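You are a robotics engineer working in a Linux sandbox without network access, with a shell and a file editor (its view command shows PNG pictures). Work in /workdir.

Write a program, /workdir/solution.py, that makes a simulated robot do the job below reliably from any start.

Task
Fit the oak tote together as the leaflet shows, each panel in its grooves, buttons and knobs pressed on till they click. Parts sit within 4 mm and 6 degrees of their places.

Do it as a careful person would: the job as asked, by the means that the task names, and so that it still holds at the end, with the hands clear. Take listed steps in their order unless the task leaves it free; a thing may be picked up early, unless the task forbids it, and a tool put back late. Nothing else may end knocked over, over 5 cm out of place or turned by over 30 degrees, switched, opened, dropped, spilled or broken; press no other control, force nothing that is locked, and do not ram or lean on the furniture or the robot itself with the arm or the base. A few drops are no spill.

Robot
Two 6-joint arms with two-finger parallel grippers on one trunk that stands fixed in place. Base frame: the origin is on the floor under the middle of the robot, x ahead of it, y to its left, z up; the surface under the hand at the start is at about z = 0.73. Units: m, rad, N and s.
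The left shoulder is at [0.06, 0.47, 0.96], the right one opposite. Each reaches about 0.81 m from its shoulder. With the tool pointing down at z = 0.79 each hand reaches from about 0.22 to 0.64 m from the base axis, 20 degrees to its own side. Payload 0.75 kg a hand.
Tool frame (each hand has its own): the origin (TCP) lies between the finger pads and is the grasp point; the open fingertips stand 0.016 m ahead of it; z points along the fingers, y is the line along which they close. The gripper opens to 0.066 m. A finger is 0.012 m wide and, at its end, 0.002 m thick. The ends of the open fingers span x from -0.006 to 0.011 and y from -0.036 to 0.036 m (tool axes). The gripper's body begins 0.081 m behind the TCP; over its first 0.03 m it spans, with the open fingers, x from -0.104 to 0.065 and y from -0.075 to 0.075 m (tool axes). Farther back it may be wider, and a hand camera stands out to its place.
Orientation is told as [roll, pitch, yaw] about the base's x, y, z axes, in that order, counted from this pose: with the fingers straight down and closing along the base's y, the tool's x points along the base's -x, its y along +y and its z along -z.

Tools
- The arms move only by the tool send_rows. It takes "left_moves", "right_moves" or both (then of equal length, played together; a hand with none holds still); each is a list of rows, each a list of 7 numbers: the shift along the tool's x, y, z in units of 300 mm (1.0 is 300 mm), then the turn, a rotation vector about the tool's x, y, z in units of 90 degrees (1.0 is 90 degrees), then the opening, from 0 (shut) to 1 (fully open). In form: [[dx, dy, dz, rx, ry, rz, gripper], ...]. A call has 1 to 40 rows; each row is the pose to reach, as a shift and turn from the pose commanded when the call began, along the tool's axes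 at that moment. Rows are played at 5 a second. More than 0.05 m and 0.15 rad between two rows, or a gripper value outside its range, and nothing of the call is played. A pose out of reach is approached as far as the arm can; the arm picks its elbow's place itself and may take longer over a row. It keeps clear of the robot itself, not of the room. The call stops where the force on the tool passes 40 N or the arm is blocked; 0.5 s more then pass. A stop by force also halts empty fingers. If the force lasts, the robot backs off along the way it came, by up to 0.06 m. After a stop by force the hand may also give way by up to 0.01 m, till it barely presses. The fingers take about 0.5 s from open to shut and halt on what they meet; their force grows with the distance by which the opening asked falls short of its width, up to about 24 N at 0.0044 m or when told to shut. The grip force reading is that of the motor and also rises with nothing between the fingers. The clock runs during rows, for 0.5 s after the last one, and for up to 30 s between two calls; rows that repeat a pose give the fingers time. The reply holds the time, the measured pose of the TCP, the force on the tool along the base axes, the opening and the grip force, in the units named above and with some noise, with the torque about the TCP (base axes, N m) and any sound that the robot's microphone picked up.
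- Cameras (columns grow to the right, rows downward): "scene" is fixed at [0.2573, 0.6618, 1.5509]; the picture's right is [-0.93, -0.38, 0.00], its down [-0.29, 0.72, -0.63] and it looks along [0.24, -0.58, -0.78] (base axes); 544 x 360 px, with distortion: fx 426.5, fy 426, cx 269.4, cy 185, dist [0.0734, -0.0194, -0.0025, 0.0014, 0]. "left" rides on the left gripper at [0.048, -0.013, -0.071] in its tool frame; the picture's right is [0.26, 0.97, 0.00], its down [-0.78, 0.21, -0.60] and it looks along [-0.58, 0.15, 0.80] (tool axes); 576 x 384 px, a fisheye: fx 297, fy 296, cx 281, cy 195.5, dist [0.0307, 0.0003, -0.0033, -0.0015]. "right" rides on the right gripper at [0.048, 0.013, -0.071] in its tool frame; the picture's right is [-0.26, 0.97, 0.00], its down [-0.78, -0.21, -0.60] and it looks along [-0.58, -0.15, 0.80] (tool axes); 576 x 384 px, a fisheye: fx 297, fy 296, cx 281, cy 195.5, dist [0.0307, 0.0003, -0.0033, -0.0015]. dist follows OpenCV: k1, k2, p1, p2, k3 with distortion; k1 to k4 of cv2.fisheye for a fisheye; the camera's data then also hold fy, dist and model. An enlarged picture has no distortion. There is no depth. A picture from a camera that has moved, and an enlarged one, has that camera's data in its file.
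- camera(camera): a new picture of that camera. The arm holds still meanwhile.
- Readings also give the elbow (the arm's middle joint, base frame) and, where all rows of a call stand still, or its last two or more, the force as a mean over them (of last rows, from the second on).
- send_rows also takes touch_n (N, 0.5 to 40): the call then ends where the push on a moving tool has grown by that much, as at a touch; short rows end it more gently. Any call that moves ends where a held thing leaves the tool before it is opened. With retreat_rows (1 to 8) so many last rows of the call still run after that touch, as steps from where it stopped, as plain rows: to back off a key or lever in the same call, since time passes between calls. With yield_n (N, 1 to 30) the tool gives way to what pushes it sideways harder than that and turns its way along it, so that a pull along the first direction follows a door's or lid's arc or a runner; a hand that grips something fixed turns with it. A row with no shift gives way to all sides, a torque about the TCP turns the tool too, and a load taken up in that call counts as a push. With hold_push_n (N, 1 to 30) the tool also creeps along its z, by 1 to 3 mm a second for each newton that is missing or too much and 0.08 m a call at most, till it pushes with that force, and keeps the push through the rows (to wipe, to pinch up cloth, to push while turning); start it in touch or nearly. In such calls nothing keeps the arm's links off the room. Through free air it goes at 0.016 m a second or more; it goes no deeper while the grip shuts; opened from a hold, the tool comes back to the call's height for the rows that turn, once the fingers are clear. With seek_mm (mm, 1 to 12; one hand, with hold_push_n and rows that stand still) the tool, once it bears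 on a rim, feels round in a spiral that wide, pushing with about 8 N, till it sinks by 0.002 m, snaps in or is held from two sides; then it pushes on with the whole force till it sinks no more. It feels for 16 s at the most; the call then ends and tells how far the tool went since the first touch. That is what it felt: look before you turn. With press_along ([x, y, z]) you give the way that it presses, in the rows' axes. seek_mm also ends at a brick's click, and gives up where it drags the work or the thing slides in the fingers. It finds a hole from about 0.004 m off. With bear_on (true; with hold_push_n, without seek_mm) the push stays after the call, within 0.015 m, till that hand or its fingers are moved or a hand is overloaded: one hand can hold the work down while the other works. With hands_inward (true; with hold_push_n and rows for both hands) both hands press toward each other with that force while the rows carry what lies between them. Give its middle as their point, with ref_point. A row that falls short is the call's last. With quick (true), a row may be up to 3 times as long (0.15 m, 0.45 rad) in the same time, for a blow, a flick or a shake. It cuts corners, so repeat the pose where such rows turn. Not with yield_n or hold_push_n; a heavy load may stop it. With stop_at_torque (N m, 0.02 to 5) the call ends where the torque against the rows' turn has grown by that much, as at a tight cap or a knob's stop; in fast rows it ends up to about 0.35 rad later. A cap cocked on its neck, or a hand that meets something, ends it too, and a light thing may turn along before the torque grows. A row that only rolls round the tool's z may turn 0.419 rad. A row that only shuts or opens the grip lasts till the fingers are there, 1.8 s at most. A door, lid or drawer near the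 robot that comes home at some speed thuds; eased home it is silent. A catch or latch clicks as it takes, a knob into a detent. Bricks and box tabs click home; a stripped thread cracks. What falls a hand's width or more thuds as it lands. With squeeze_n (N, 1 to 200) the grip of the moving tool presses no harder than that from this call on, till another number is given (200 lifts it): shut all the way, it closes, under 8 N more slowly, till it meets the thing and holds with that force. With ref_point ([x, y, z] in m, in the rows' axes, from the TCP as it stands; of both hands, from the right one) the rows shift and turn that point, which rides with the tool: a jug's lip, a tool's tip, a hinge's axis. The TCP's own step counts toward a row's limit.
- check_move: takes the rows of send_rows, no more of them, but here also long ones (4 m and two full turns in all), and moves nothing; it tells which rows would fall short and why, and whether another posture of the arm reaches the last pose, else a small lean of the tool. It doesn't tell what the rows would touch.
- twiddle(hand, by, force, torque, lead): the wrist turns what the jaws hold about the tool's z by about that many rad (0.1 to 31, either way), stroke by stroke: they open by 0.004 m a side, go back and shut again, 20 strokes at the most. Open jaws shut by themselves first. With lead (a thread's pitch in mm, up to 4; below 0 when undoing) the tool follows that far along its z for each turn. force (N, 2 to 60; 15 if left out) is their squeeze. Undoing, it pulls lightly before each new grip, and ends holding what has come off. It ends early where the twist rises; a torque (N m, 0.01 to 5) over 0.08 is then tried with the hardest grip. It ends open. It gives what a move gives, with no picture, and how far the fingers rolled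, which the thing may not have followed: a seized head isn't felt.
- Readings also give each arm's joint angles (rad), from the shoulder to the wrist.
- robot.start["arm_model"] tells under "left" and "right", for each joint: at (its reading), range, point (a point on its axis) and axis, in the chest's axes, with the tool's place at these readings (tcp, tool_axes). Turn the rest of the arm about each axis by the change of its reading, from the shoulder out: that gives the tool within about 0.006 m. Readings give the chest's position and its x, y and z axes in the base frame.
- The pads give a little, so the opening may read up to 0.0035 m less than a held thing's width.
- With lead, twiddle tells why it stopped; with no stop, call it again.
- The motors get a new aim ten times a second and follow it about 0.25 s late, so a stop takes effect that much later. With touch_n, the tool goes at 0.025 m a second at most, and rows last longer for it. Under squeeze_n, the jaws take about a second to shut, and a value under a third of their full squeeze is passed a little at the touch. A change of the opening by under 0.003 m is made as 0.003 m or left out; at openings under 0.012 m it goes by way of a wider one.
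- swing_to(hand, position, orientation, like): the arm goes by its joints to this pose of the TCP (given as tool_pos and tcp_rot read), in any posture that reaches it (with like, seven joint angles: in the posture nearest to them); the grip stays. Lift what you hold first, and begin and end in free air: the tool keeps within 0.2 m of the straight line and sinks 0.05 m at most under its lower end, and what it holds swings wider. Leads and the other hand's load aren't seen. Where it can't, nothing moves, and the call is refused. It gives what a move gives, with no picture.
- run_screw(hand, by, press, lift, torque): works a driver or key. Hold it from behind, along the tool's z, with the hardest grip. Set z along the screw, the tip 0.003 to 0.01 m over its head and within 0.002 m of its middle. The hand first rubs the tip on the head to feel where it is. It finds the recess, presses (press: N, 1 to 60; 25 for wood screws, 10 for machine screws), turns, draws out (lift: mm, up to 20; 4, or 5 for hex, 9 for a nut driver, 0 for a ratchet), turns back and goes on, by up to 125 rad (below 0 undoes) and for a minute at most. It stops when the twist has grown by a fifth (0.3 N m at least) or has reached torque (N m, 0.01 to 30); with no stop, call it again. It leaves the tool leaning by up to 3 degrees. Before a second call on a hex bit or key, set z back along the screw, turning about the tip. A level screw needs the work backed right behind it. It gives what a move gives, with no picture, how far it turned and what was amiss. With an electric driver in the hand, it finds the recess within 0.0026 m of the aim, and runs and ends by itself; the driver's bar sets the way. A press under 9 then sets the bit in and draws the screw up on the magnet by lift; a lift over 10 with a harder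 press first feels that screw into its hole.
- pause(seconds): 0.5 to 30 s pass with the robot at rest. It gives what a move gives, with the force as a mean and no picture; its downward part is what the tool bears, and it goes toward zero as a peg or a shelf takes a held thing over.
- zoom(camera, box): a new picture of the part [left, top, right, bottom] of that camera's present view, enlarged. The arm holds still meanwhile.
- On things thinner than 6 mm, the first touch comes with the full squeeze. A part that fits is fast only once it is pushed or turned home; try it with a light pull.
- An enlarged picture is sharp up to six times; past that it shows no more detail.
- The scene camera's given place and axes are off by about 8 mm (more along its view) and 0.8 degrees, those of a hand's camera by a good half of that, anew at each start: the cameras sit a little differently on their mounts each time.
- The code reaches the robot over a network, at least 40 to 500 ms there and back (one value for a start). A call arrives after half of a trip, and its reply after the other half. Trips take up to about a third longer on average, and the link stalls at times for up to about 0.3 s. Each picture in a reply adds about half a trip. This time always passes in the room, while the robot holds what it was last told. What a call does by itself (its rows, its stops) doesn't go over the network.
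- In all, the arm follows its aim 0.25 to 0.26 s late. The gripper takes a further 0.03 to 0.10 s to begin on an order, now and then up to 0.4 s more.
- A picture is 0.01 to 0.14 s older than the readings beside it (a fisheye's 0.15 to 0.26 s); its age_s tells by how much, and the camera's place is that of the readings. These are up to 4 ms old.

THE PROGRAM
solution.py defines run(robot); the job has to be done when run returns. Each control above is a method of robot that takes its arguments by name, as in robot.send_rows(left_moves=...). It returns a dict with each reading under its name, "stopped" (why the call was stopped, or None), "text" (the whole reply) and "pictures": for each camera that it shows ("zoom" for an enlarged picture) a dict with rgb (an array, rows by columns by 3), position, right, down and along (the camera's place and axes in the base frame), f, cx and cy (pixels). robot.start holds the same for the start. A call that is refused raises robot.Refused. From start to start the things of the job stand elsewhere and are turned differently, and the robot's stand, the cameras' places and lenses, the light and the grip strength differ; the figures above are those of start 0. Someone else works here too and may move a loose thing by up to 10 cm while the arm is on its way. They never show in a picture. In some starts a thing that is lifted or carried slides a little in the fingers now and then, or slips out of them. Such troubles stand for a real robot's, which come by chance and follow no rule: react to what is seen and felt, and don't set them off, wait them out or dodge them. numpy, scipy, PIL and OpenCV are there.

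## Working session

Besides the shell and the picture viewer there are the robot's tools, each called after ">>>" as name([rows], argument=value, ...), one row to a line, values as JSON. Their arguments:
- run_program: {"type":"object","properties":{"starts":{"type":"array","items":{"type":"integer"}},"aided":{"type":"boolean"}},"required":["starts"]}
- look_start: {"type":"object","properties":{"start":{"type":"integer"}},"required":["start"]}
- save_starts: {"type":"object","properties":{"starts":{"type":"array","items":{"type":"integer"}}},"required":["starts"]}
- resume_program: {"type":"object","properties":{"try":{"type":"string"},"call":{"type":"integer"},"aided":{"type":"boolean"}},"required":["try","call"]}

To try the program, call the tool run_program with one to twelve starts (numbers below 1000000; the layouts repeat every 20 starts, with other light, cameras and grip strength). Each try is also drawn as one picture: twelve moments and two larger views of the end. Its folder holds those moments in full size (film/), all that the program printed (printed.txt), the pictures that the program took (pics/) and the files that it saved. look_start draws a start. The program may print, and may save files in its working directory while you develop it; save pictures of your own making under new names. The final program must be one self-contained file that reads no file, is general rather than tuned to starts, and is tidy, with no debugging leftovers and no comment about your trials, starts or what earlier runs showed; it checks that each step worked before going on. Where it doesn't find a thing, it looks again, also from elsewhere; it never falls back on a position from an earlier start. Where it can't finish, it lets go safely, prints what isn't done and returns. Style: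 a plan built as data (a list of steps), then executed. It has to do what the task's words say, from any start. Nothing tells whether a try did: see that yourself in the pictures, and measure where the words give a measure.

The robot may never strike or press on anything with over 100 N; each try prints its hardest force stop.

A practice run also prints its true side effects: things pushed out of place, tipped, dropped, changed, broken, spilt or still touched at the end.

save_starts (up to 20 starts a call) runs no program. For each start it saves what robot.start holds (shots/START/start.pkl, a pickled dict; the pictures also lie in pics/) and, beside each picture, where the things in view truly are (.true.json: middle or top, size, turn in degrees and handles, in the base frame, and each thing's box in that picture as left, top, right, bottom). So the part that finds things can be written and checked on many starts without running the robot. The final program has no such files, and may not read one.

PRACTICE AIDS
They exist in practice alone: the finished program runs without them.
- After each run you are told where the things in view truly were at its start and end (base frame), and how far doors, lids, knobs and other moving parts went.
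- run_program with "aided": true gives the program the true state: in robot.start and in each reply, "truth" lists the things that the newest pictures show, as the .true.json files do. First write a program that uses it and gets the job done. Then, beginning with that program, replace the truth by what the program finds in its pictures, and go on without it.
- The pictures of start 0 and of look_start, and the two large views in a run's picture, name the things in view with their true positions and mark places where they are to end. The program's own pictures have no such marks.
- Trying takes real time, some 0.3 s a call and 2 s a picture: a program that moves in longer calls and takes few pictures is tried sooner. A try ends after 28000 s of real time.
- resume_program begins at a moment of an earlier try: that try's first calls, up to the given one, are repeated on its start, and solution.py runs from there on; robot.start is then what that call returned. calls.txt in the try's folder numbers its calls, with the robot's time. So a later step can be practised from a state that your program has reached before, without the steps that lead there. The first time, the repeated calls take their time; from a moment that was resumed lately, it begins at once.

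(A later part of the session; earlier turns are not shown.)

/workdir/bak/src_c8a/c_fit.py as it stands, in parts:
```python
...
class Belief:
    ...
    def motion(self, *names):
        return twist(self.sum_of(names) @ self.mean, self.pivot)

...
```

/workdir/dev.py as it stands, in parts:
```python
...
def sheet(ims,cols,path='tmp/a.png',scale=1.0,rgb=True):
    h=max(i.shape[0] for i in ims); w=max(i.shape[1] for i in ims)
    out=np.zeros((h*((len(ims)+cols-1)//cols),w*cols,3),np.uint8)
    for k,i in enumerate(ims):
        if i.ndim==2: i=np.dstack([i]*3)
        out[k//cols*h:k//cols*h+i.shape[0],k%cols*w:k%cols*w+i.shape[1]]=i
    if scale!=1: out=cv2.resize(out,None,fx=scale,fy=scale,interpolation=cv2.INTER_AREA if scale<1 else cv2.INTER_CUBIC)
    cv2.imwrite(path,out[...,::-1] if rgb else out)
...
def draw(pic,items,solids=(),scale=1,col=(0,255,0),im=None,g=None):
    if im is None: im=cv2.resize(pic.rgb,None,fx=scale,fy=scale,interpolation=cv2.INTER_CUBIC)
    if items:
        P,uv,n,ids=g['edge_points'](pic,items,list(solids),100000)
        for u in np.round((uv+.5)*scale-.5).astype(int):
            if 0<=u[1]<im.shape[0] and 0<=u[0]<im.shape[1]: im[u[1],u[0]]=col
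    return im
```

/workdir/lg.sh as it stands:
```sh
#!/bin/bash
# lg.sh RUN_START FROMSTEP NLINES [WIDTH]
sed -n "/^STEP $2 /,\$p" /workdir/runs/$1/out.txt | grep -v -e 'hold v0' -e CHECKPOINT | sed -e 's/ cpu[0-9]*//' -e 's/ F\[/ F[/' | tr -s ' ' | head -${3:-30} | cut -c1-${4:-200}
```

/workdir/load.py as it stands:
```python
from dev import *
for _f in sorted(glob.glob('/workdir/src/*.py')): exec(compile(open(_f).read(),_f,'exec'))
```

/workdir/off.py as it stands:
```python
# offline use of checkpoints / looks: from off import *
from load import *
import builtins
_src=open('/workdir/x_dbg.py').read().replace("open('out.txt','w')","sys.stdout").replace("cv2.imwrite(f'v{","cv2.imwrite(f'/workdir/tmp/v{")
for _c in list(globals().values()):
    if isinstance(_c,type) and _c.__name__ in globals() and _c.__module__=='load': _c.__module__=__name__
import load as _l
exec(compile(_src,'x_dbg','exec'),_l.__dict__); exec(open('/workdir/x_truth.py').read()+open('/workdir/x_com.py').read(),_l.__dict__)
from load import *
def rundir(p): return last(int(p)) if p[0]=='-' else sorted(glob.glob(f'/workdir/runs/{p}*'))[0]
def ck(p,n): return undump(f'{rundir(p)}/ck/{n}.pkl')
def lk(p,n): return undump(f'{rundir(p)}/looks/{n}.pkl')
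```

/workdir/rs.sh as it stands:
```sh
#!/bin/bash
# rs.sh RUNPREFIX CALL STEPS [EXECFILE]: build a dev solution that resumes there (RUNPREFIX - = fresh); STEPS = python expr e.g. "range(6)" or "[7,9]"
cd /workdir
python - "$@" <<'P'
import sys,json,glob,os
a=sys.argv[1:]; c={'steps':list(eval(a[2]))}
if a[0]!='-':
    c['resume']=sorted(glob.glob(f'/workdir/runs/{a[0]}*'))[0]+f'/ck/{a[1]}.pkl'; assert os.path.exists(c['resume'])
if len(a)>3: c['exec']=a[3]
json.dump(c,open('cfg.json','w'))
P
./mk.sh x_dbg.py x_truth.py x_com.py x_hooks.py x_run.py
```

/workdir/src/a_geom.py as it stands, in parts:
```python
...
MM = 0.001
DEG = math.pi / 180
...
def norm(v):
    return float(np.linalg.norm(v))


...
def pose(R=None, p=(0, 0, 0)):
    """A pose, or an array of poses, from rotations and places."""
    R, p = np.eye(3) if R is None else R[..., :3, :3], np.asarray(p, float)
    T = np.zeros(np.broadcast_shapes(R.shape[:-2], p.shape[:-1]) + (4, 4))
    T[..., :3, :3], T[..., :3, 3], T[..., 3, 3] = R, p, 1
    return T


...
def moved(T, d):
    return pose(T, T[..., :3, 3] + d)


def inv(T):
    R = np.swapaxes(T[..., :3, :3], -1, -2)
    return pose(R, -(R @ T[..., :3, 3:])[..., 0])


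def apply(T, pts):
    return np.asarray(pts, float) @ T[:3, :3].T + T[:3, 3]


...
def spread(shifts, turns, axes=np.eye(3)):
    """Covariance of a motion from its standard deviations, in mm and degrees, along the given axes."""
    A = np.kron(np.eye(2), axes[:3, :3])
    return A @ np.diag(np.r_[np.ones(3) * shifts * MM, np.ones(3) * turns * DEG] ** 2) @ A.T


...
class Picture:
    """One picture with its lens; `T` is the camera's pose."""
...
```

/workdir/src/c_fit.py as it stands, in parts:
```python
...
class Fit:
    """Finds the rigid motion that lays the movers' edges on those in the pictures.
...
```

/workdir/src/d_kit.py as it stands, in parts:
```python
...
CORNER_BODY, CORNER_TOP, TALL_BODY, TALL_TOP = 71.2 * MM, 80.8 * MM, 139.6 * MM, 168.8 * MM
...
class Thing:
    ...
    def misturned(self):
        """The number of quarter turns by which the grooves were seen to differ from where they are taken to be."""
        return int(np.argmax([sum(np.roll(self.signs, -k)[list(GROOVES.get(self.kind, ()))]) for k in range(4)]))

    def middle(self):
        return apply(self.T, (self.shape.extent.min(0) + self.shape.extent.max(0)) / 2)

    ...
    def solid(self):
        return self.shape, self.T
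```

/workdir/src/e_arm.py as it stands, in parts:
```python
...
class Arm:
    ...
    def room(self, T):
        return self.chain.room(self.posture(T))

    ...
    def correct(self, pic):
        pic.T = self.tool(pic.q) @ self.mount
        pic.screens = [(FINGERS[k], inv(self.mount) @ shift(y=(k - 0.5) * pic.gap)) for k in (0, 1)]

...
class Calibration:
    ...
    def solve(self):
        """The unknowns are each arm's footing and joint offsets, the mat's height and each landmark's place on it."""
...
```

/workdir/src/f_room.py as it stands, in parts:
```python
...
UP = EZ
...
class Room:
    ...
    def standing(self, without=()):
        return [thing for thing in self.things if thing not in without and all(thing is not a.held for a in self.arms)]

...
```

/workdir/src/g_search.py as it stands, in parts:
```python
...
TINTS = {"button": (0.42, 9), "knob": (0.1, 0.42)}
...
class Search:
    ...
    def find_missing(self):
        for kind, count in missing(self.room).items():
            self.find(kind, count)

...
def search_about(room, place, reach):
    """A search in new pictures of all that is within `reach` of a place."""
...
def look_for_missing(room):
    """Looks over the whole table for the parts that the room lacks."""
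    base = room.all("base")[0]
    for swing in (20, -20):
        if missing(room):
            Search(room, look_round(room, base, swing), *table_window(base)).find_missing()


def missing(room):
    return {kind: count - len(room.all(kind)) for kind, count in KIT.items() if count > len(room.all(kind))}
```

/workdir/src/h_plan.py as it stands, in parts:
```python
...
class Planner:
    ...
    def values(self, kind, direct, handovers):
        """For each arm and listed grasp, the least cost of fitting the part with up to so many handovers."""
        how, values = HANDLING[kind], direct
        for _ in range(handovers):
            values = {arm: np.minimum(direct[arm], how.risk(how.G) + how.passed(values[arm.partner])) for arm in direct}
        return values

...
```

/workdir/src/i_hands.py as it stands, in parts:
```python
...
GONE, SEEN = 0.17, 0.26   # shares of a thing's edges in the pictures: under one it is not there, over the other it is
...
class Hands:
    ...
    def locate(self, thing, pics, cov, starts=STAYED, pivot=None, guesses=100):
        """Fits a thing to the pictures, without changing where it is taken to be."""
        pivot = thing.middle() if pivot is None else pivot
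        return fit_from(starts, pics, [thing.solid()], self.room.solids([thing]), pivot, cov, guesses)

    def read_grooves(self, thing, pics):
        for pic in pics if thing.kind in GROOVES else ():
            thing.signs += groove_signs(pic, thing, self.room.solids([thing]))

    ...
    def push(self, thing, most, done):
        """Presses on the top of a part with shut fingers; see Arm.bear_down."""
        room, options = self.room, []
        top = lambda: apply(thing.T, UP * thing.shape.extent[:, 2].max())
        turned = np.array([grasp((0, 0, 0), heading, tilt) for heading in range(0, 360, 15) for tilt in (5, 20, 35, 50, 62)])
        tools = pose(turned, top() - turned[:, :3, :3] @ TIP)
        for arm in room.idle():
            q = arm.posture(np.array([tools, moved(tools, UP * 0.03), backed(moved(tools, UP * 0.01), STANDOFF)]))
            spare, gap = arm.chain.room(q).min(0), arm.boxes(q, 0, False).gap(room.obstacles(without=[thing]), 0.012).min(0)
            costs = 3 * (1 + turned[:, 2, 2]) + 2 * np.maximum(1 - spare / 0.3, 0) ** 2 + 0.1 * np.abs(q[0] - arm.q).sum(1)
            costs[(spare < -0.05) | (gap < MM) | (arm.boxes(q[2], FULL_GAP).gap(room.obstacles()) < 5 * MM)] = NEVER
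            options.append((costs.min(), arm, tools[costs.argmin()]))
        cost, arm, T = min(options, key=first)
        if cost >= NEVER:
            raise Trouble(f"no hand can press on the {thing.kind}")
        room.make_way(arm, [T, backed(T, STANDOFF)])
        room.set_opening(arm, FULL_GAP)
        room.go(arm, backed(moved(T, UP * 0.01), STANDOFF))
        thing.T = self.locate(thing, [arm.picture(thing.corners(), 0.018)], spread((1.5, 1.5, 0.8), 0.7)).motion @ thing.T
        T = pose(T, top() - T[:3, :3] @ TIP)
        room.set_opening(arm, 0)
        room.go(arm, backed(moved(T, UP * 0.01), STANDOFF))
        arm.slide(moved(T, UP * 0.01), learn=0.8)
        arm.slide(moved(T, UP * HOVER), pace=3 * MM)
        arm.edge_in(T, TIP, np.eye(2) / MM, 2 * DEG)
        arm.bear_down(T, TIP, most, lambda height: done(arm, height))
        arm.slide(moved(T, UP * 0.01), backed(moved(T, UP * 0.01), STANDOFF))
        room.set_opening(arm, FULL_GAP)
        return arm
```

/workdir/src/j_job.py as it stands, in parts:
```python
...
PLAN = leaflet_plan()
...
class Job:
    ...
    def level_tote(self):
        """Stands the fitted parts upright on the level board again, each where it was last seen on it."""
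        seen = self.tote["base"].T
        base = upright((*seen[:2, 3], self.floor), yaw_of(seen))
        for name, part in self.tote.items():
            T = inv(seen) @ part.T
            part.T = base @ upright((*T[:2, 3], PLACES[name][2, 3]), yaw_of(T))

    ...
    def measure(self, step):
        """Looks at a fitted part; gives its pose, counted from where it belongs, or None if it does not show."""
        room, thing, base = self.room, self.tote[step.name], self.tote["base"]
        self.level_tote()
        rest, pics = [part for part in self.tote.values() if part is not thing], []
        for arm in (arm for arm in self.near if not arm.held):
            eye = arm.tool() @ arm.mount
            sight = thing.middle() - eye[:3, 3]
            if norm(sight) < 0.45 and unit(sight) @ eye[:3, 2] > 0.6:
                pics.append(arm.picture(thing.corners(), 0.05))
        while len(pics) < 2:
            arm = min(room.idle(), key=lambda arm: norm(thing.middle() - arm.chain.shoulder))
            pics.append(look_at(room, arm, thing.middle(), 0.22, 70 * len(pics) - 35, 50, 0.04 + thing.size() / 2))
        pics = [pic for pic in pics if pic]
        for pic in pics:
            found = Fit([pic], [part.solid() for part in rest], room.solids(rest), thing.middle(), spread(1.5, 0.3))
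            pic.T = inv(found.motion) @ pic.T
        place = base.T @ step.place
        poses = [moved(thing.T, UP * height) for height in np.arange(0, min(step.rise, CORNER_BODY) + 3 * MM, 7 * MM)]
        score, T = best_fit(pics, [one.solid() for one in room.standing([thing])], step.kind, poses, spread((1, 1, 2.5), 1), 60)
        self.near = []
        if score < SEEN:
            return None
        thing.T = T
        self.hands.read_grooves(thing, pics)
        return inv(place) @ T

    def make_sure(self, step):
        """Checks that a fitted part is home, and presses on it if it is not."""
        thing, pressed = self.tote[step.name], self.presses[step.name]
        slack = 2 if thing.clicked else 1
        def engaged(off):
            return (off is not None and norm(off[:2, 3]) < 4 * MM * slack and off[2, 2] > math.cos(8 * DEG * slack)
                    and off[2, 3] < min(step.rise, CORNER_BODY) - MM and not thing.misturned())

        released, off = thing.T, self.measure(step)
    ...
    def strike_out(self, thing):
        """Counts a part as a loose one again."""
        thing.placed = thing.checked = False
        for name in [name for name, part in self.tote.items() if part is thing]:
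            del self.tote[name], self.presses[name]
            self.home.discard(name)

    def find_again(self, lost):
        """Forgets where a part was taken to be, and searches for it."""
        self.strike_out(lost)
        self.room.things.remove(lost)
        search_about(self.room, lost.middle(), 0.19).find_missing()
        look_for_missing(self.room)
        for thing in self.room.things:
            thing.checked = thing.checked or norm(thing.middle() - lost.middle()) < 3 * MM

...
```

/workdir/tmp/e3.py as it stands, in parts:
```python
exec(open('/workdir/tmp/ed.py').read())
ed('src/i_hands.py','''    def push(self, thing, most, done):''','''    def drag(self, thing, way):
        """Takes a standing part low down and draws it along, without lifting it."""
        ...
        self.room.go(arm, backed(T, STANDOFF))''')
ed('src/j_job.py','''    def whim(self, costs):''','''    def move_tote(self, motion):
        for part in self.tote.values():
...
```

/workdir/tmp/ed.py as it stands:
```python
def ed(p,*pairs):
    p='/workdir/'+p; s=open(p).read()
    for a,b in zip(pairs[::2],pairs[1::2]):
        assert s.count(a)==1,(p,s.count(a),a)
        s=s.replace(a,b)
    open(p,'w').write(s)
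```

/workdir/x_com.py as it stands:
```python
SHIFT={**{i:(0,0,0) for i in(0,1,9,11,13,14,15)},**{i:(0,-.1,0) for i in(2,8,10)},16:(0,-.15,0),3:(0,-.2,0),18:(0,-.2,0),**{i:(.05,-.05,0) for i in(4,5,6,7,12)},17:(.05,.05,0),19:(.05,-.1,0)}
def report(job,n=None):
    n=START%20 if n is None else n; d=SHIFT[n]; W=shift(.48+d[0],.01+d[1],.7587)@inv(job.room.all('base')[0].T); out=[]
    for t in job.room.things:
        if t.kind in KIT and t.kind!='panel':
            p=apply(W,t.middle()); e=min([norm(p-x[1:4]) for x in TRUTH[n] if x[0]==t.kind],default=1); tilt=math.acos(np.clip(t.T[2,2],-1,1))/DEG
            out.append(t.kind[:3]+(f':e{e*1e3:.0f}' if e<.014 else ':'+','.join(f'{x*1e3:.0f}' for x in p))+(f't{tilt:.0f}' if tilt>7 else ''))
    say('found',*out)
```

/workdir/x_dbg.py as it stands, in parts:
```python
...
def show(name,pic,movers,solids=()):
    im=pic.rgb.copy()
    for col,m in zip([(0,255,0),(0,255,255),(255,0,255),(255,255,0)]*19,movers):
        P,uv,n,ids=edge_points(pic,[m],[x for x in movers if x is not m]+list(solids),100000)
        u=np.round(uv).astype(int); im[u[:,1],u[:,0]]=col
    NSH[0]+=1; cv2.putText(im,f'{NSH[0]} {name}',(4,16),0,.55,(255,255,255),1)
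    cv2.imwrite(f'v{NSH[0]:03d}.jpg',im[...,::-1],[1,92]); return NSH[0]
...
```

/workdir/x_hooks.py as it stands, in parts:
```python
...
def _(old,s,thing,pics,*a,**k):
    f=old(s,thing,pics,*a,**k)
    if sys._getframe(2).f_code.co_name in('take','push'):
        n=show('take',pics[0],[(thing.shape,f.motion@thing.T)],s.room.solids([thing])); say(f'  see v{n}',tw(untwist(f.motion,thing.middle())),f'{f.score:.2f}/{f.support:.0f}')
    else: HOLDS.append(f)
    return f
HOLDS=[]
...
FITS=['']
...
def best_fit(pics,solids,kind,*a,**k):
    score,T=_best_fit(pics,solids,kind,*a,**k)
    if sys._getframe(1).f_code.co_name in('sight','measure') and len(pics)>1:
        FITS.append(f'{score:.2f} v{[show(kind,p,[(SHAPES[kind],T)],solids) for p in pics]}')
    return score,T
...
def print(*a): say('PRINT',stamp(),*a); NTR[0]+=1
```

```bash
cd /workdir && export OMP_NUM_THREADS=1 OPENBLAS_NUM_THREADS=1 && cat >> off.py <<'E'
def pic_at(p,call,arm):
    """the picture of a call of a run, as that arm's"""
    d=rundir(p); im=cv2.imread(f'{d}/v{call:03d}.jpg')[40:,:,::-1].astype(float); best=None
    for f in glob.glob(f'{d}/pics/*_zoom.png'):
        if f not in _TH: _TH[f]=cv2.resize(cv2.imread(f)[40:,:,::-1],(24,24),interpolation=cv2.INTER_AREA).astype(float)
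    t=cv2.resize(im,(24,24),interpolation=cv2.INTER_AREA); f=min((f for f in _TH if f.startswith(d)),key=lambda f:np.abs(_TH[f]-t).sum())
    data=json.load(open(f[:-3]+'json')); data['rgb']=cv2.imread(f)[...,::-1]; pic=Picture(data)
    pic.arm,pic.gap,pic.q=arm,arm.gap,arm.chain.solve(pic.T@inv(arm.told_mount)); arm.correct(pic); return pic
_TH={}
E
cat > t_q3.py <<'E'
from off import *
np.set_printoptions(precision=1,suppress=True,linewidth=200)
job=ck('035_start93',980); room=job.room; L,R=room.arms; step=PLAN[17]; thing=job.tote[step.name]; job.level_tote(); base=job.tote['base']
rest=[p for p in job.tote.values() if p is not thing]; ims=[]
for pair in (((262,R),(263,L)),((264,L),(265,L)),((264,R),(265,R))):
    pics=[pic_at('035_start93',n,a) for n,a in pair]
    for pic in pics:
        f=Fit([pic],[p.solid() for p in rest],room.solids(rest),thing.middle(),spread(1.5,.3)); pic.T=inv(f.motion)@pic.T; print('rest',f.score,f.twist*np.repeat((1e3,1/DEG),3))
    solids=[o.solid() for o in room.standing([thing])]
    poses=[moved(thing.T,UP*h) for h in np.arange(0,step.rise+3*MM,7*MM)]
    for cov,g in ((spread((1,1,2.5),1),60),(spread((2,2,2.5),6),150),(spread((2,2,2.5),10),150)):
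        sc,T=best_fit(pics,solids,'knob',poses,cov,g); off=inv(base.T@step.place)@T
        print(f'{sc:.2f}',off[:3,3]*1e3,off[:3,2]/DEG)
    ims+=[draw(p,[(thing.shape,T)],solids,g=globals()) for p in pics]
sheet(ims,2,scale=.7)
E
python t_q3.py
```

```text
rest 0.4130070900772175 [ 0.4 -0.1 -0.5  0.1  0.1 -0.1]
rest 0.4252921852745908 [-0.9 -0.8  1.8 -0.1 -0.4  0.5]
0.29 [ 1.4 -3.9  3.3] [-2.   0.  57.3]
0.48 [ 2.  -0.4  4.3] [ -4.9 -11.6  55.9]
0.49 [ 2.  -0.3  4.3] [ -4.9 -11.9  55.8]
rest 0.4451871187219654 [-1.  -1.3  1.  -0.2 -0.6 -0. ]
rest 0.4350819747871366 [ 0.6 -1.1  0.4 -0.2  0.2  0. ]
0.26 [ 0.8 -3.7  3.9] [-0.1 -0.2 57.3]
0.51 [ 2.1 -1.1  4.1] [ -4.9 -11.2  56. ]
0.50 [ 2.1 -1.1  4.2] [ -4.8 -11.5  55.9]
rest 0.0 [0. 0. 0. 0. 0. 0.]
rest 0.06378825192942421 [-0.3 -1.7  0.1 -0.  -0.  -0. ]
0.06 [-0.3 -2.3  8.2] [ 0.   0.  57.3]
0.05 [-0.2 -2.1  8.2] [ 0.5 -0.4 57.3]
0.06 [-0.2 -2.   8.1] [ 0.3 -0.7 57.3]
```

```bash
cd /workdir && grep -n "def missing" -A8 src/g_search.py && grep -n "def look_for_missing" -A16 src/g_search.py && cat > tmp/e1.py <<'E'
exec(open('/workdir/tmp/ed.py').read())
ed('src/j_job.py','''        score, T = best_fit(pics, [one.solid() for one in room.standing([thing])], step.kind, poses, spread((1, 1, 2.5), 1), 60)
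''','''        score, T = best_fit(pics, room.solids([thing]), step.kind, poses, spread((1, 1, 2.5), 1), 60)
        if score < 0.45:
            cocked = best_fit(pics, room.solids([thing]), step.kind, poses, spread((2, 2, 2.5), 7), 150)
            score, T = cocked if cocked[0] > 1.3 * score else (score, T)
''',
'''            return (off is not None and norm(off[:2, 3]) < 4 * MM * slack and off[2, 2] > math.cos(8 * DEG * slack)
                    and off[2, 3] < min(step.rise, CORNER_BODY) - MM and not thing.misturned())
''','''            return (off is not None and norm(off[:2, 3]) < 4 * MM * slack and off[2, 3] < min(step.rise, CORNER_BODY) - MM
                    and off[2, 2] > math.cos((22 if step.clicks else 8) * DEG) and not thing.misturned())
''',
'''0.22, 70 * len(pics) - 35, 50,''','''0.22, 70 * len(pics) - 35 + 9 * self.troubles, 50,''',
'''        """Forgets where a part was taken to be, and searches for it."""
        self.strike_out(lost)
        self.room.things.remove(lost)
        search_about(self.room, lost.middle(), 0.19).find_missing()
        look_for_missing(self.room)
''','''        """Searches for a part. One that was fitted and turns up nowhere else is looked for in its place again."""
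        self.room.things.remove(lost)
        search_about(self.room, lost.middle(), 0.19).find_missing()
        look_for_missing(self.room)
        if lost.placed and lost.kind in missing(self.room):
            return self.room.things.append(lost)
        self.strike_out(lost)
''')
ed('src/i_hands.py','''        top = lambda: apply(thing.T, UP * thing.shape.extent[:, 2].max())
''','''        top = lambda: thing.T[:3, 3] + (UP if thing.kind in TINTS else thing.T[:3, 2]) * thing.shape.extent[:, 2].max()
''')
E
grep -n "def solids" -A8 src/f_room.py; grep -n "def standing" -A4 src/f_room.py
```

```text
208:def missing(room):
209-    return {kind: count - len(room.all(kind)) for kind, count in KIT.items() if count > len(room.all(kind))}
200:def look_for_missing(room):
201-    """Looks over the whole table for the parts that the room lacks."""
202-    base = room.all("base")[0]
203-    for swing in (20, -20):
204-        if missing(room):
205-            Search(room, look_round(room, base, swing), *table_window(base)).find_missing()
206-
207-
208-def missing(room):
209-    return {kind: count - len(room.all(kind)) for kind, count in KIT.items() if count > len(room.all(kind))}
64:    def solids(self, without=()):
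65-        """The things that may hide something from a camera."""
66-        return [thing.solid() for thing in self.things if thing not in without]
67-
68-    def way_up(self, thing, least):
69-        """How far a part has to be lifted to come free of all that stands about it."""
70-        rises = np.arange(least, 0.17, 0.01)
71-        gaps = thing.shape.bulk.at(moved(thing.T, np.outer(rises, UP))).gap(self.bodies([thing]))
72-        return rises[np.argmax(gaps > 2 * MM)]
43:    def standing(self, without=()):
44-        return [thing for thing in self.things if thing not in without and all(thing is not a.held for a in self.arms)]
45-
46-    def support(self, point):
47-        """The height of the board, mat or table under a point."""
```

```bash
cd /workdir && export OMP_NUM_THREADS=1 OPENBLAS_NUM_THREADS=1 && python tmp/e1.py && cat > tmp/e2.py <<'E'
exec(open('/workdir/tmp/ed.py').read())
ed('src/j_job.py','''        search_about(self.room, lost.middle(), 0.19).find_missing()
        look_for_missing(self.room)
        if lost.placed and lost.kind in missing(self.room):
            return self.room.things.append(lost)
        self.strike_out(lost)
''','''        try:
            search_about(self.room, lost.middle(), 0.19).find_missing()
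            look_for_missing(self.room)
        finally:
            if lost.placed and lost.kind in missing(self.room):
                self.room.things.append(lost)
            else:
                self.strike_out(lost)
''')
E
python tmp/e2.py; cat x_run.py; ./lg.sh 035_start98 0 2000 200 | grep -B14 -A8 "push panel" | head -60; ./rs.sh 035_start93 980 "range(19)"
```

```text
def run(robot):
    import json
    cfg=json.load(open('/workdir/cfg.json')); ROB[0]=robot=Proxy(robot)
    if cfg.get('resume'):
        job=undump(cfg['resume'],robot); robot.n=int(os.path.basename(cfg['resume'])[:-4]); job.__dict__={'drawn':0,'in_doubt':None,**job.__dict__}; job.failures.clear()
    else:
        job=Job(robot)
    try:
        if cfg.get('exec'): exec(open('/workdir/'+cfg['exec']).read(),globals(),{'job':job}); return
        if not job.tote: job.look_over()
        todo=lambda:[PLAN[k] for k in cfg['steps'] if PLAN[k].name not in job.home]
        while todo(): job.do(todo()[0])
        checkpoint(job,'end')
        if len(job.home)==len(PLAN): job.finish()
        say('DONE',stamp()); builtins.print('DONE',stamp(),NTR)
    except Exception: say(traceback.format_exc()); builtins.print('EXC',stamp(),NTR,traceback.format_exc()[-90:])
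 hold v104 own [ 0.5 -0.2 1.8 0.2 0.4 0.2] 0.53/10 0.54/11 gap 4.8
[396 t870 m354] fit right p[-0. -0. 17.] az91 t25 drop 0 room 0.49
 look v[105, 106] miss [ 1.2 0.4 35.5] [ 0.9 1.6 102.7] rot [-0.1 0.7 0.6] sc [59 68 68 69] tote [0.1 0.1 0.6] F[-12.8, -3.8, -3.6] gap 4.8
 look v[107, 108] miss [-0.1 1.7 9.8] [-0.5 1.3 78. ] rot [ 0.6 0.1 -0.3] sc [60 68 68 62] tote [0.3 0.1 0.6] F[1.1, -0.1, 2.5] gap 4.8
 edged 2 [0. 0.3 3.4] [-0.3 0. 71.6] [ 0.3 -0. 3.4 0.2 -0.1 -0.2] F[4.0, 1.0, 2.2] gap 4.8
 plunged 2 [ 0.5 -1.6 -9.3] [ 0.1 -1.8 59.7] F[-12.3, -3.3, -1.8] gap 4.8
 look v[109, 110] miss [-0.1 -0.3 -7.8] [-0.6 -1.7 60.7] rot [-1.6 0. -0.8] sc [61 64 68 66] tote [-0.1 0.1 0.2] F[-12.3, -3.3, -1.8] gap 4.8
 look v[111, 112] miss [ -0.1 -0. -56.7] [-0. 0.6 13.1] rot [-0.2 -0.9 0.3] sc [64 63 62 51] tote [-0.3 -0.1 0.2] F[2.2, 0.5, 4.1] gap 4.8
 edged 4 [ -0.3 0.5 -66.5] [-0.2 0.6 1.9] [ 0.6 0.2 1.9 -0.1 0.4 0.1] F[-7.8, -2.1, 0.9] gap 4.8
 plunged 1 [ 0.2 -0.5 -74. ] [ 0.2 -0.5 -5.4] F[-7.8, -1.4, 1.2] gap 4.8
 look v[113, 114] miss [ -0.8 -0.9 -71.7] [-1. 0.2 -4.4] rot [-0.9 0.6 0.7] sc [60 67 57 61] tote [-0.2 0.4 0.3] F[-7.8, -1.4, 1.2] gap 4.8
 seated 2 [-1.2 0.6 -0.1] [-1.4 0.4 -0.9] F[2.7, -1.0, 5.4] gap 4.8
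 let go at [ 540.1 -244.1 795.1] [0.4 0.1] F[2.7, -1.0, 5.4] gap 4.8
[428 t917 m354] measure [-0.8 0.6 68.8 -0.1 0.3 0.9] 0.55 v[115, 116] 
[428 t917 m354] push panel 42.41123209173386
 see v117 [ 0.8 -1.6 0.4 0.3 0.2 -0.6] 0.49/9
 shut [ 0. 1.1 2.3 0.2 -0.1 -0. ] F[-14.4, -7.1, -4.6] gap 66.0
 edged 1 [-0.1 -0.4 1.4 -0.1 0.1 0.1] F[3.6, 1.5, 0.2] gap 0.0
 bore -1.5,-0.5,-3.6:3 -2.0,-1.2,-8.9:4 -2.6,-1.5,-14.9:4 -3.7,-2.0,-23.7:3 -4.4,-2.5,-33.9:4 -5.8,-3.3,-45.8:4 -6.4,-3.8,-59.9:4 -6.6,-3.5,-75.3:4
[450 t950 m354] measure [ 0.6 0.8 2.4 -0.2 0. 0.7] 0.49 v[118, 119] 
[450 t950 m354] push panel 9.18293896201066
 see v120 [ 0.2 -0.1 0.2 -0.1 -0.1 -0.1] 0.66/16
 shut [ 2.2 -2.2 3.1 0.2 -0.2 -0.2] F[1.9, 0.6, 4.3] gap 65.8
 edged 4 [ 0.3 -0.1 3.2 -0.1 -0.1 -0.3] F[-1.0, -0.6, -0.1] gap 0.0
 bore -1.2,-1.3,-0.4:2 0.5,-1.7,-2.3:8
[467 t973 m354] measure [ 0.4 0.6 1.5 -0. 0.3 0.8] 0.47 v[121, 122] 
STEP 8 near left panel [467 t973 m354]
[467 t973 m354] pick right panel [ 382. -428. 780.] p[ 0. 0. 16.] az0 t25 room 0.63
 see v123 [ 0.9 1.2 0.4 0.6 0.3 -0.2] 0.55/19
09:02:33
```

```bash
cd /workdir && export OMP_NUM_THREADS=1 OPENBLAS_NUM_THREADS=1 && ls runs/035_start98/ck | sort -n | awk '$1+0>390 && $1+0<470' | xargs; cat > t_q3.py <<'E'
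from off import *
np.set_printoptions(precision=1,suppress=True,linewidth=200)
job=ck('035_start98',426); room=job.room; L,R=room.arms; step=PLAN[7]; thing=job.tote[step.name]; job.level_tote(); base=job.tote['base']
rest=[p for p in job.tote.values() if p is not thing]; ims=[]
pics=[pic_at('035_start98',n,a) for n,a in ((115,R),(116,L))]
for pic in pics:
    f=Fit([pic],[p.solid() for p in rest],room.solids(rest),thing.middle(),spread(1.5,.3)); pic.T=inv(f.motion)@pic.T; print('rest',f.score,f.twist*np.repeat((1e3,1/DEG),3))
solids=room.solids([thing])
for h in np.arange(0,74*MM,7*MM):
    sc,T=best_fit(pics,solids,'panel',[moved(thing.T,UP*h)],spread((1,1,2.5),1),60); off=inv(base.T@step.place)@T
    f=Fit(pics,[(thing.shape,T)],solids,T[:3,3],spread(.3,.1))
    print(f'{h*1e3:.0f} {sc:.2f} {f.score:.2f} {f.support:.1f} {f.worth:.1f}',off[:3,3]*1e3,off[:3,2]/DEG)
    if h==0 or h>.069: ims+=[draw(p,[(thing.shape,T)],solids,g=globals()) for p in pics]
sheet(ims,2,scale=.8)
E
python t_q3.py
```

```text
396.pkl 426.pkl 448.pkl 465.pkl 467.pkl
rest 0.4430303369995325 [ 0.3 -0.1  0.7 -0.1 -0.  -0.1]
rest 0.47106536450146985 [-1.6  0.3  1.4  0.2  0.1  0.2]
0 0.46 0.60 20.6 13.8 [-2.   0.6 -1.3] [-0.6 -0.2 57.3]
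7 0.44 0.60 20.5 13.7 [-1.8  0.5  0.4] [-0.7 -0.3 57.3]
14 0.27 0.28 11.7 3.5 [-1.8  0.1 14. ] [-0.1  0.3 57.3]
21 0.24 0.24 10.6 1.9 [-1.5 -0.5 18.8] [-0.3 -0.3 57.3]
28 0.23 0.24 11.0 1.9 [-1.   0.6 25.8] [-0.5  1.8 57.3]
35 0.21 0.21 9.9 0.5 [-1.4  0.6 34.8] [ 0.2 -1.2 57.3]
42 0.16 0.16 7.2 -1.6 [-1.9  0.  40.3] [-0.3 -1.4 57.3]
49 0.18 0.18 9.1 -1.2 [-1.5  0.3 47.4] [-0.2 -0.4 57.3]
56 0.22 0.22 10.5 0.7 [-0.9  1.4 57.3] [ 0.1 -0.4 57.3]
63 0.49 0.49 14.0 8.2 [-1.1  0.6 68.8] [ 0.4  0.2 57.3]
70 0.49 0.49 13.9 8.2 [-1.1  0.6 68.8] [ 0.4  0.2 57.3]
```

View /workdir/tmp/a.png

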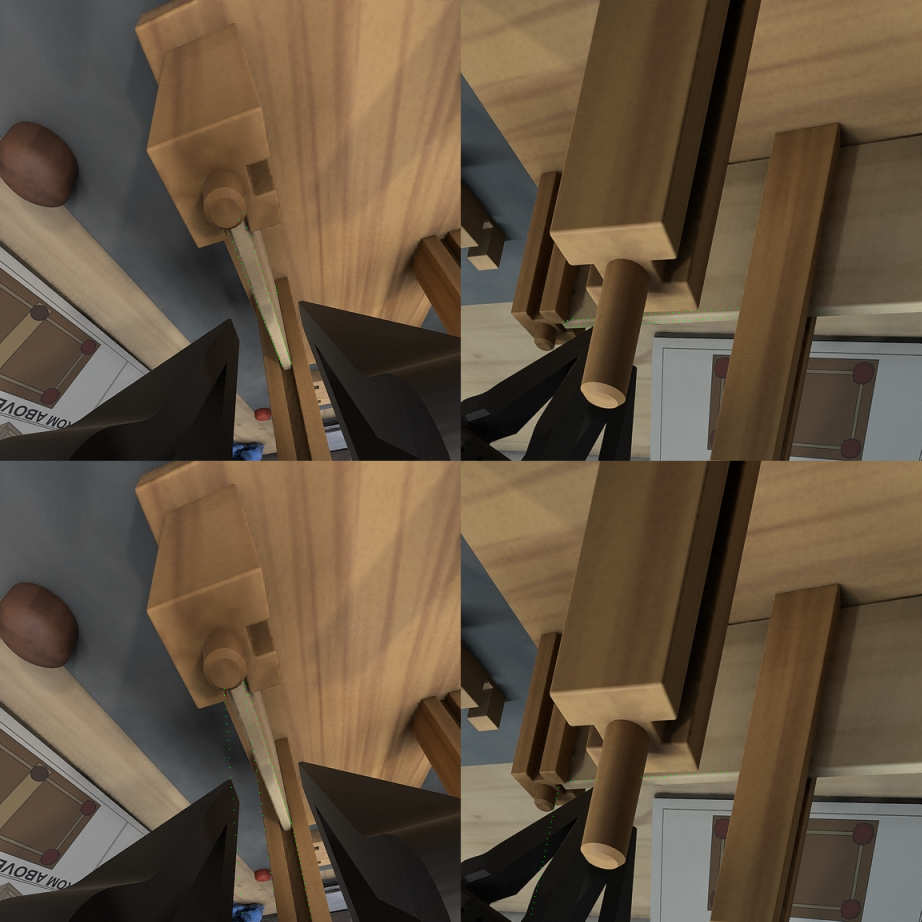

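```bash
cd /workdir && export OMP_NUM_THREADS=1 OPENBLAS_NUM_THREADS=1 && cat > tmp/e2.py <<'E'
exec(open('/workdir/tmp/ed.py').read())
ed('src/j_job.py','''        place = base.T @ step.place
        poses = [moved(thing.T, UP * height) for height in np.arange(0, min(step.rise, CORNER_BODY) + 3 * MM, 7 * MM)]
        score, T = best_fit(pics, room.solids([thing]), step.kind, poses, spread((1, 1, 2.5), 1), 60)
        if score < 0.45:
            cocked = best_fit(pics, room.solids([thing]), step.kind, poses, spread((2, 2, 2.5), 7), 150)
            score, T = cocked if cocked[0] > 1.3 * score else (score, T)
        self.near = []
        if score < SEEN:
            return None
        thing.T = T
        self.hands.read_grooves(thing, pics)
        return inv(place) @ T
''','''        raised = pose(None, np.outer(np.arange(0, min(step.rise, CORNER_BODY) + 3 * MM, 7 * MM), UP))
        found, self.near = self.hands.locate(thing, pics, spread((1, 1, 2.5), 1), raised, guesses=60), []
        if found.score < 0.45:
            cocked = self.hands.locate(thing, pics, spread((2, 2, 2.5), 7), raised, guesses=150)
            found = cocked if cocked.support > 1.3 * found.support else found
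        if found.score < SEEN or found.worth < 1:
            return None
        thing.T = found.motion @ thing.T
        self.hands.read_grooves(thing, pics)
        return inv(base.T @ step.place) @ thing.T
''')
ed('x_hooks.py','''    else: HOLDS.append(f)
''','''    elif sys._getframe(2).f_code.co_name=='measure':
        FITS.append(f'{f.score:.2f}/{f.worth:.0f} v{[show(thing.kind,p,[(thing.shape,f.motion@thing.T)],s.room.solids([thing])) for p in pics]}'+(' after '+FITS[-1] if k['guesses']>100 else ''))
    else: HOLDS.append(f)
''')
E
python tmp/e2.py; ./rs.sh 035_start93 980 "range(19)"
```

```text
09:03:13
```

>>> resume_program(try="035_start93", call=980)

```text
start 93: the program ran to its end; ended at 2295 s after 95 calls; force stops 0; side effects: none; picture: runs/038_start93/film.png
truly, at the start (base frame, m): corner post middle [0.436, 0.357, 0.787], turned 163.0 degrees; corner post middle [0.567, 0.304, 0.787], turned 62.0 degrees; corner post middle [0.619, 0.334, 0.787], turned -8.0 degrees; corner post middle [0.62, 0.015, 0.787], turned -62.0 degrees; tall post middle [0.52, 0.225, 0.835], turned -90.0 degrees; tall post middle [0.52, 0.291, 0.835], turned -90.0 degrees; ply panel middle [0.335, -0.23, 0.778], turned -90.0 degrees; ply panel middle [0.381, -0.23, 0.778], turned -90.0 degrees; ply panel middle [0.427, -0.23, 0.778], turned -90.0 degrees; ply panel middle [0.473, -0.23, 0.778], turned -90.0 degrees; ply panel middle [0.519, -0.23, 0.778], turned -90.0 degrees; ply panel middle [0.565, -0.23, 0.778], turned -90.0 degrees; carrying bar middle [0.325, 0.117, 0.749], turned -121.0 degrees; red button middle [0.289, 0.339, 0.748], turned -121.0 degrees; red button middle [0.37, 0.426, 0.739], turned -22.0 degrees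; red button middle [0.258, 0.237, 0.739], turned 1.0 degrees
truly, at the end (base frame, m): corner post middle [0.538, 0.126, 0.791], turned -180.0 degrees; corner post middle [0.422, 0.126, 0.791], turned -92.0 degrees; corner post middle [0.422, -0.106, 0.791], turned -1.0 degrees; corner post middle [0.538, -0.107, 0.791], turned 90.0 degrees; tall post middle [0.422, 0.009, 0.835], turned -90.0 degrees; tall post middle [0.538, 0.01, 0.835], turned -90.0 degrees; ply panel middle [0.48, -0.107, 0.794], turned 0.0 degrees; ply panel middle [0.48, 0.125, 0.794], turned -180.0 degrees; ply panel middle [0.422, -0.049, 0.794], turned 90.0 degrees; ply panel middle [0.422, 0.067, 0.794], turned -90.0 degrees; ply panel middle [0.538, 0.068, 0.794], turned -90.0 degrees; ply panel middle [0.538, -0.049, 0.794], turned -90.0 degrees; carrying bar middle [0.479, 0.009, 0.909], turned 180.0 degrees; red button middle [0.538, 0.126, 0.84], turned 93.0 degrees; red button middle [0.422, 0.126, 0.84], turned -64.0 degrees; red button middle [0.422, -0.106, 0.84], turned 120.0 degrees
DONE [1075 t2294 cpu10 m130] [0]
```

```bash
cd /workdir; grep -v CHECK runs/038_start93/out.txt | cut -c1-200 | head -40; ./rs.sh - 0 "range(19)"
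```

```text
STEP 17 far knob [980 t0 cpu1 m95]
[982 t0 cpu2 m123] measure [ 1.8 -0.7  4.7 10.7 -5.5  3. ] 0.49/12 v[3, 4] after 0.28/3 v[1, 2] 
[982 t0 cpu2 m123] push knob 30
  see v5 [-1.2 -0.9  0.5  0.9  0.4  0.4] 0.75/17
  shut [ 0.7  0.2  2.5  0.1 -0.3 -0.2] F[0.1, 0.6, -4.8] gap 66.1
  edged 0 [-0.4 -0.3  2.1 -0.2  0.   0.4] F[4.5, 4.4, 3.7] gap 0.0
   !! call 997 None ['heard: snap']
  bore -0.3,1.1,0.5:2 -2.1,2.2,0.1:8 -3.1,2.2,-2.0:5 -3.9,1.5,-2.8:4 -3.6,2.2,-3.4:12 -3.9,2.1,-3.6:9 -5.5,1.6,-4.5:9 -10.7,-0.2,-27.9:2*
[1002 t2164 cpu3 m124] measure [ 1.9 -1.5  1.1 -0.3  0.5  2.4] 0.48/12 v[6, 7] clicked
STEP 18 near knob [1002 t2164 cpu3 m124]
[1008 t2179 cpu4 m130] sight knob [ 0.4  1.2 -0.3] 1deg tilt 1 0.57 v[8, 9, 10]
[1008 t2179 cpu4 m130] pick right knob [ 596. -317.  738.] p[ 0.  0. 15.] az15 t20   room 0.35
  see v11 [-0.4  0.   0.3  0.3  0.3  0.3] 0.73/17
  shut [ 0.9  0.2  0.4  0.1 -0.3 -0.1] F[-9.9, -3.7, 3.2] gap 45.0
  hold v12 own  [ 0.4  0.2 -0.6  0.3 -0.6 -0.2] 0.69/11 0.73/12 gap 25.2
[1017 t2196 cpu5 m130] fit right p[ 2.  0. 15.] az16 t20 drop 0 room 0.43
  hold v0 both  [-0.4 -0.3  1.4 -0.2  0.8 -0.4] 0.54/13 0.57/14 gap 25.4
  look v[13, 14] miss [-2.8  3.4 32.1] rot [0.5 0.7 0.1] sc [43 60 80] tote [-0.8  0.8  0.2] F[-5.7, -9.3, -2.1] gap 25.4
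  look v[15, 16] miss [-0.2  1.2  6.3] rot [ 0.  -0.3  0.4] sc [46 76 79] tote [-0.3  0.9  0.2] F[11.1, 19.4, 2.9] gap 25.4
  edged 6 [ 0.5 -0.1  2.6] [ 0.5 -0.1  2.6  0.5 -0.4  0.2] F[11.8, 18.3, 2.1] gap 25.4
  plunged 2 [-0.9 -1.2 -7.3] F[-9.1, -15.4, -3.1] gap 25.4
  look v[17, 18] miss [-0.1  0.  -7.4] rot [-0.2  0.   0.2] sc [48 80 63] tote [-0.4 -0.3  0.1] F[-9.1, -15.4, -3.1] gap 25.4
  bore -0.4,0.8,2.0:9 -1.7,-0.6,2.1:5 -1.0,-0.2,1.9:14 -0.9,0.0,1.8:16 -1.0,-0.4,1.8:13 -0.8,-0.3,1.7:19 -1.3,-1.9,1.8:18 -1.3,-1.9,1.7:16
  let go at [411.    7.9 919.9] [0.  0.1] F[-3.0, -4.9, -1.6] gap 25.4
[1049 t2241 cpu9 m130] measure [ 1.3 -1.9  1.9 -0.3  0.6  0.1] 0.49/12 v[19, 20] 
[1049 t2241 cpu9 m130] push knob 30
  see v21 [-1.1  0.4  1.4  0.4  0.4  0.3] 0.70/16
  shut [-0.9 -0.5  2.  -0.1  0.1 -0. ] F[-7.8, -13.5, -4.5] gap 66.1
  edged 3 [-0.4  0.6  1.4 -0.3 -0.2  0.1] F[6.3, 10.5, 3.8] gap 0.0
   !! call 1067 None ['heard: snap']
  bore -0.7,0.9,-0.2:6 -1.2,1.2,-0.5:5 -1.7,0.7,-1.0:5 -1.6,0.9,-1.5:11 -1.6,0.8,-1.5:12 -2.2,0.8,-1.5:14 -2.1,0.3,-1.7:14*
[1074 t2288 cpu10 m130] measure [ 1.8 -1.1  0.6  0.2  0.5  0.4] 0.42/9 v[24, 25] after 0.42/9 v[22, 23] clicked
DONE [1075 t2294 cpu10 m130]
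09:18:22
```

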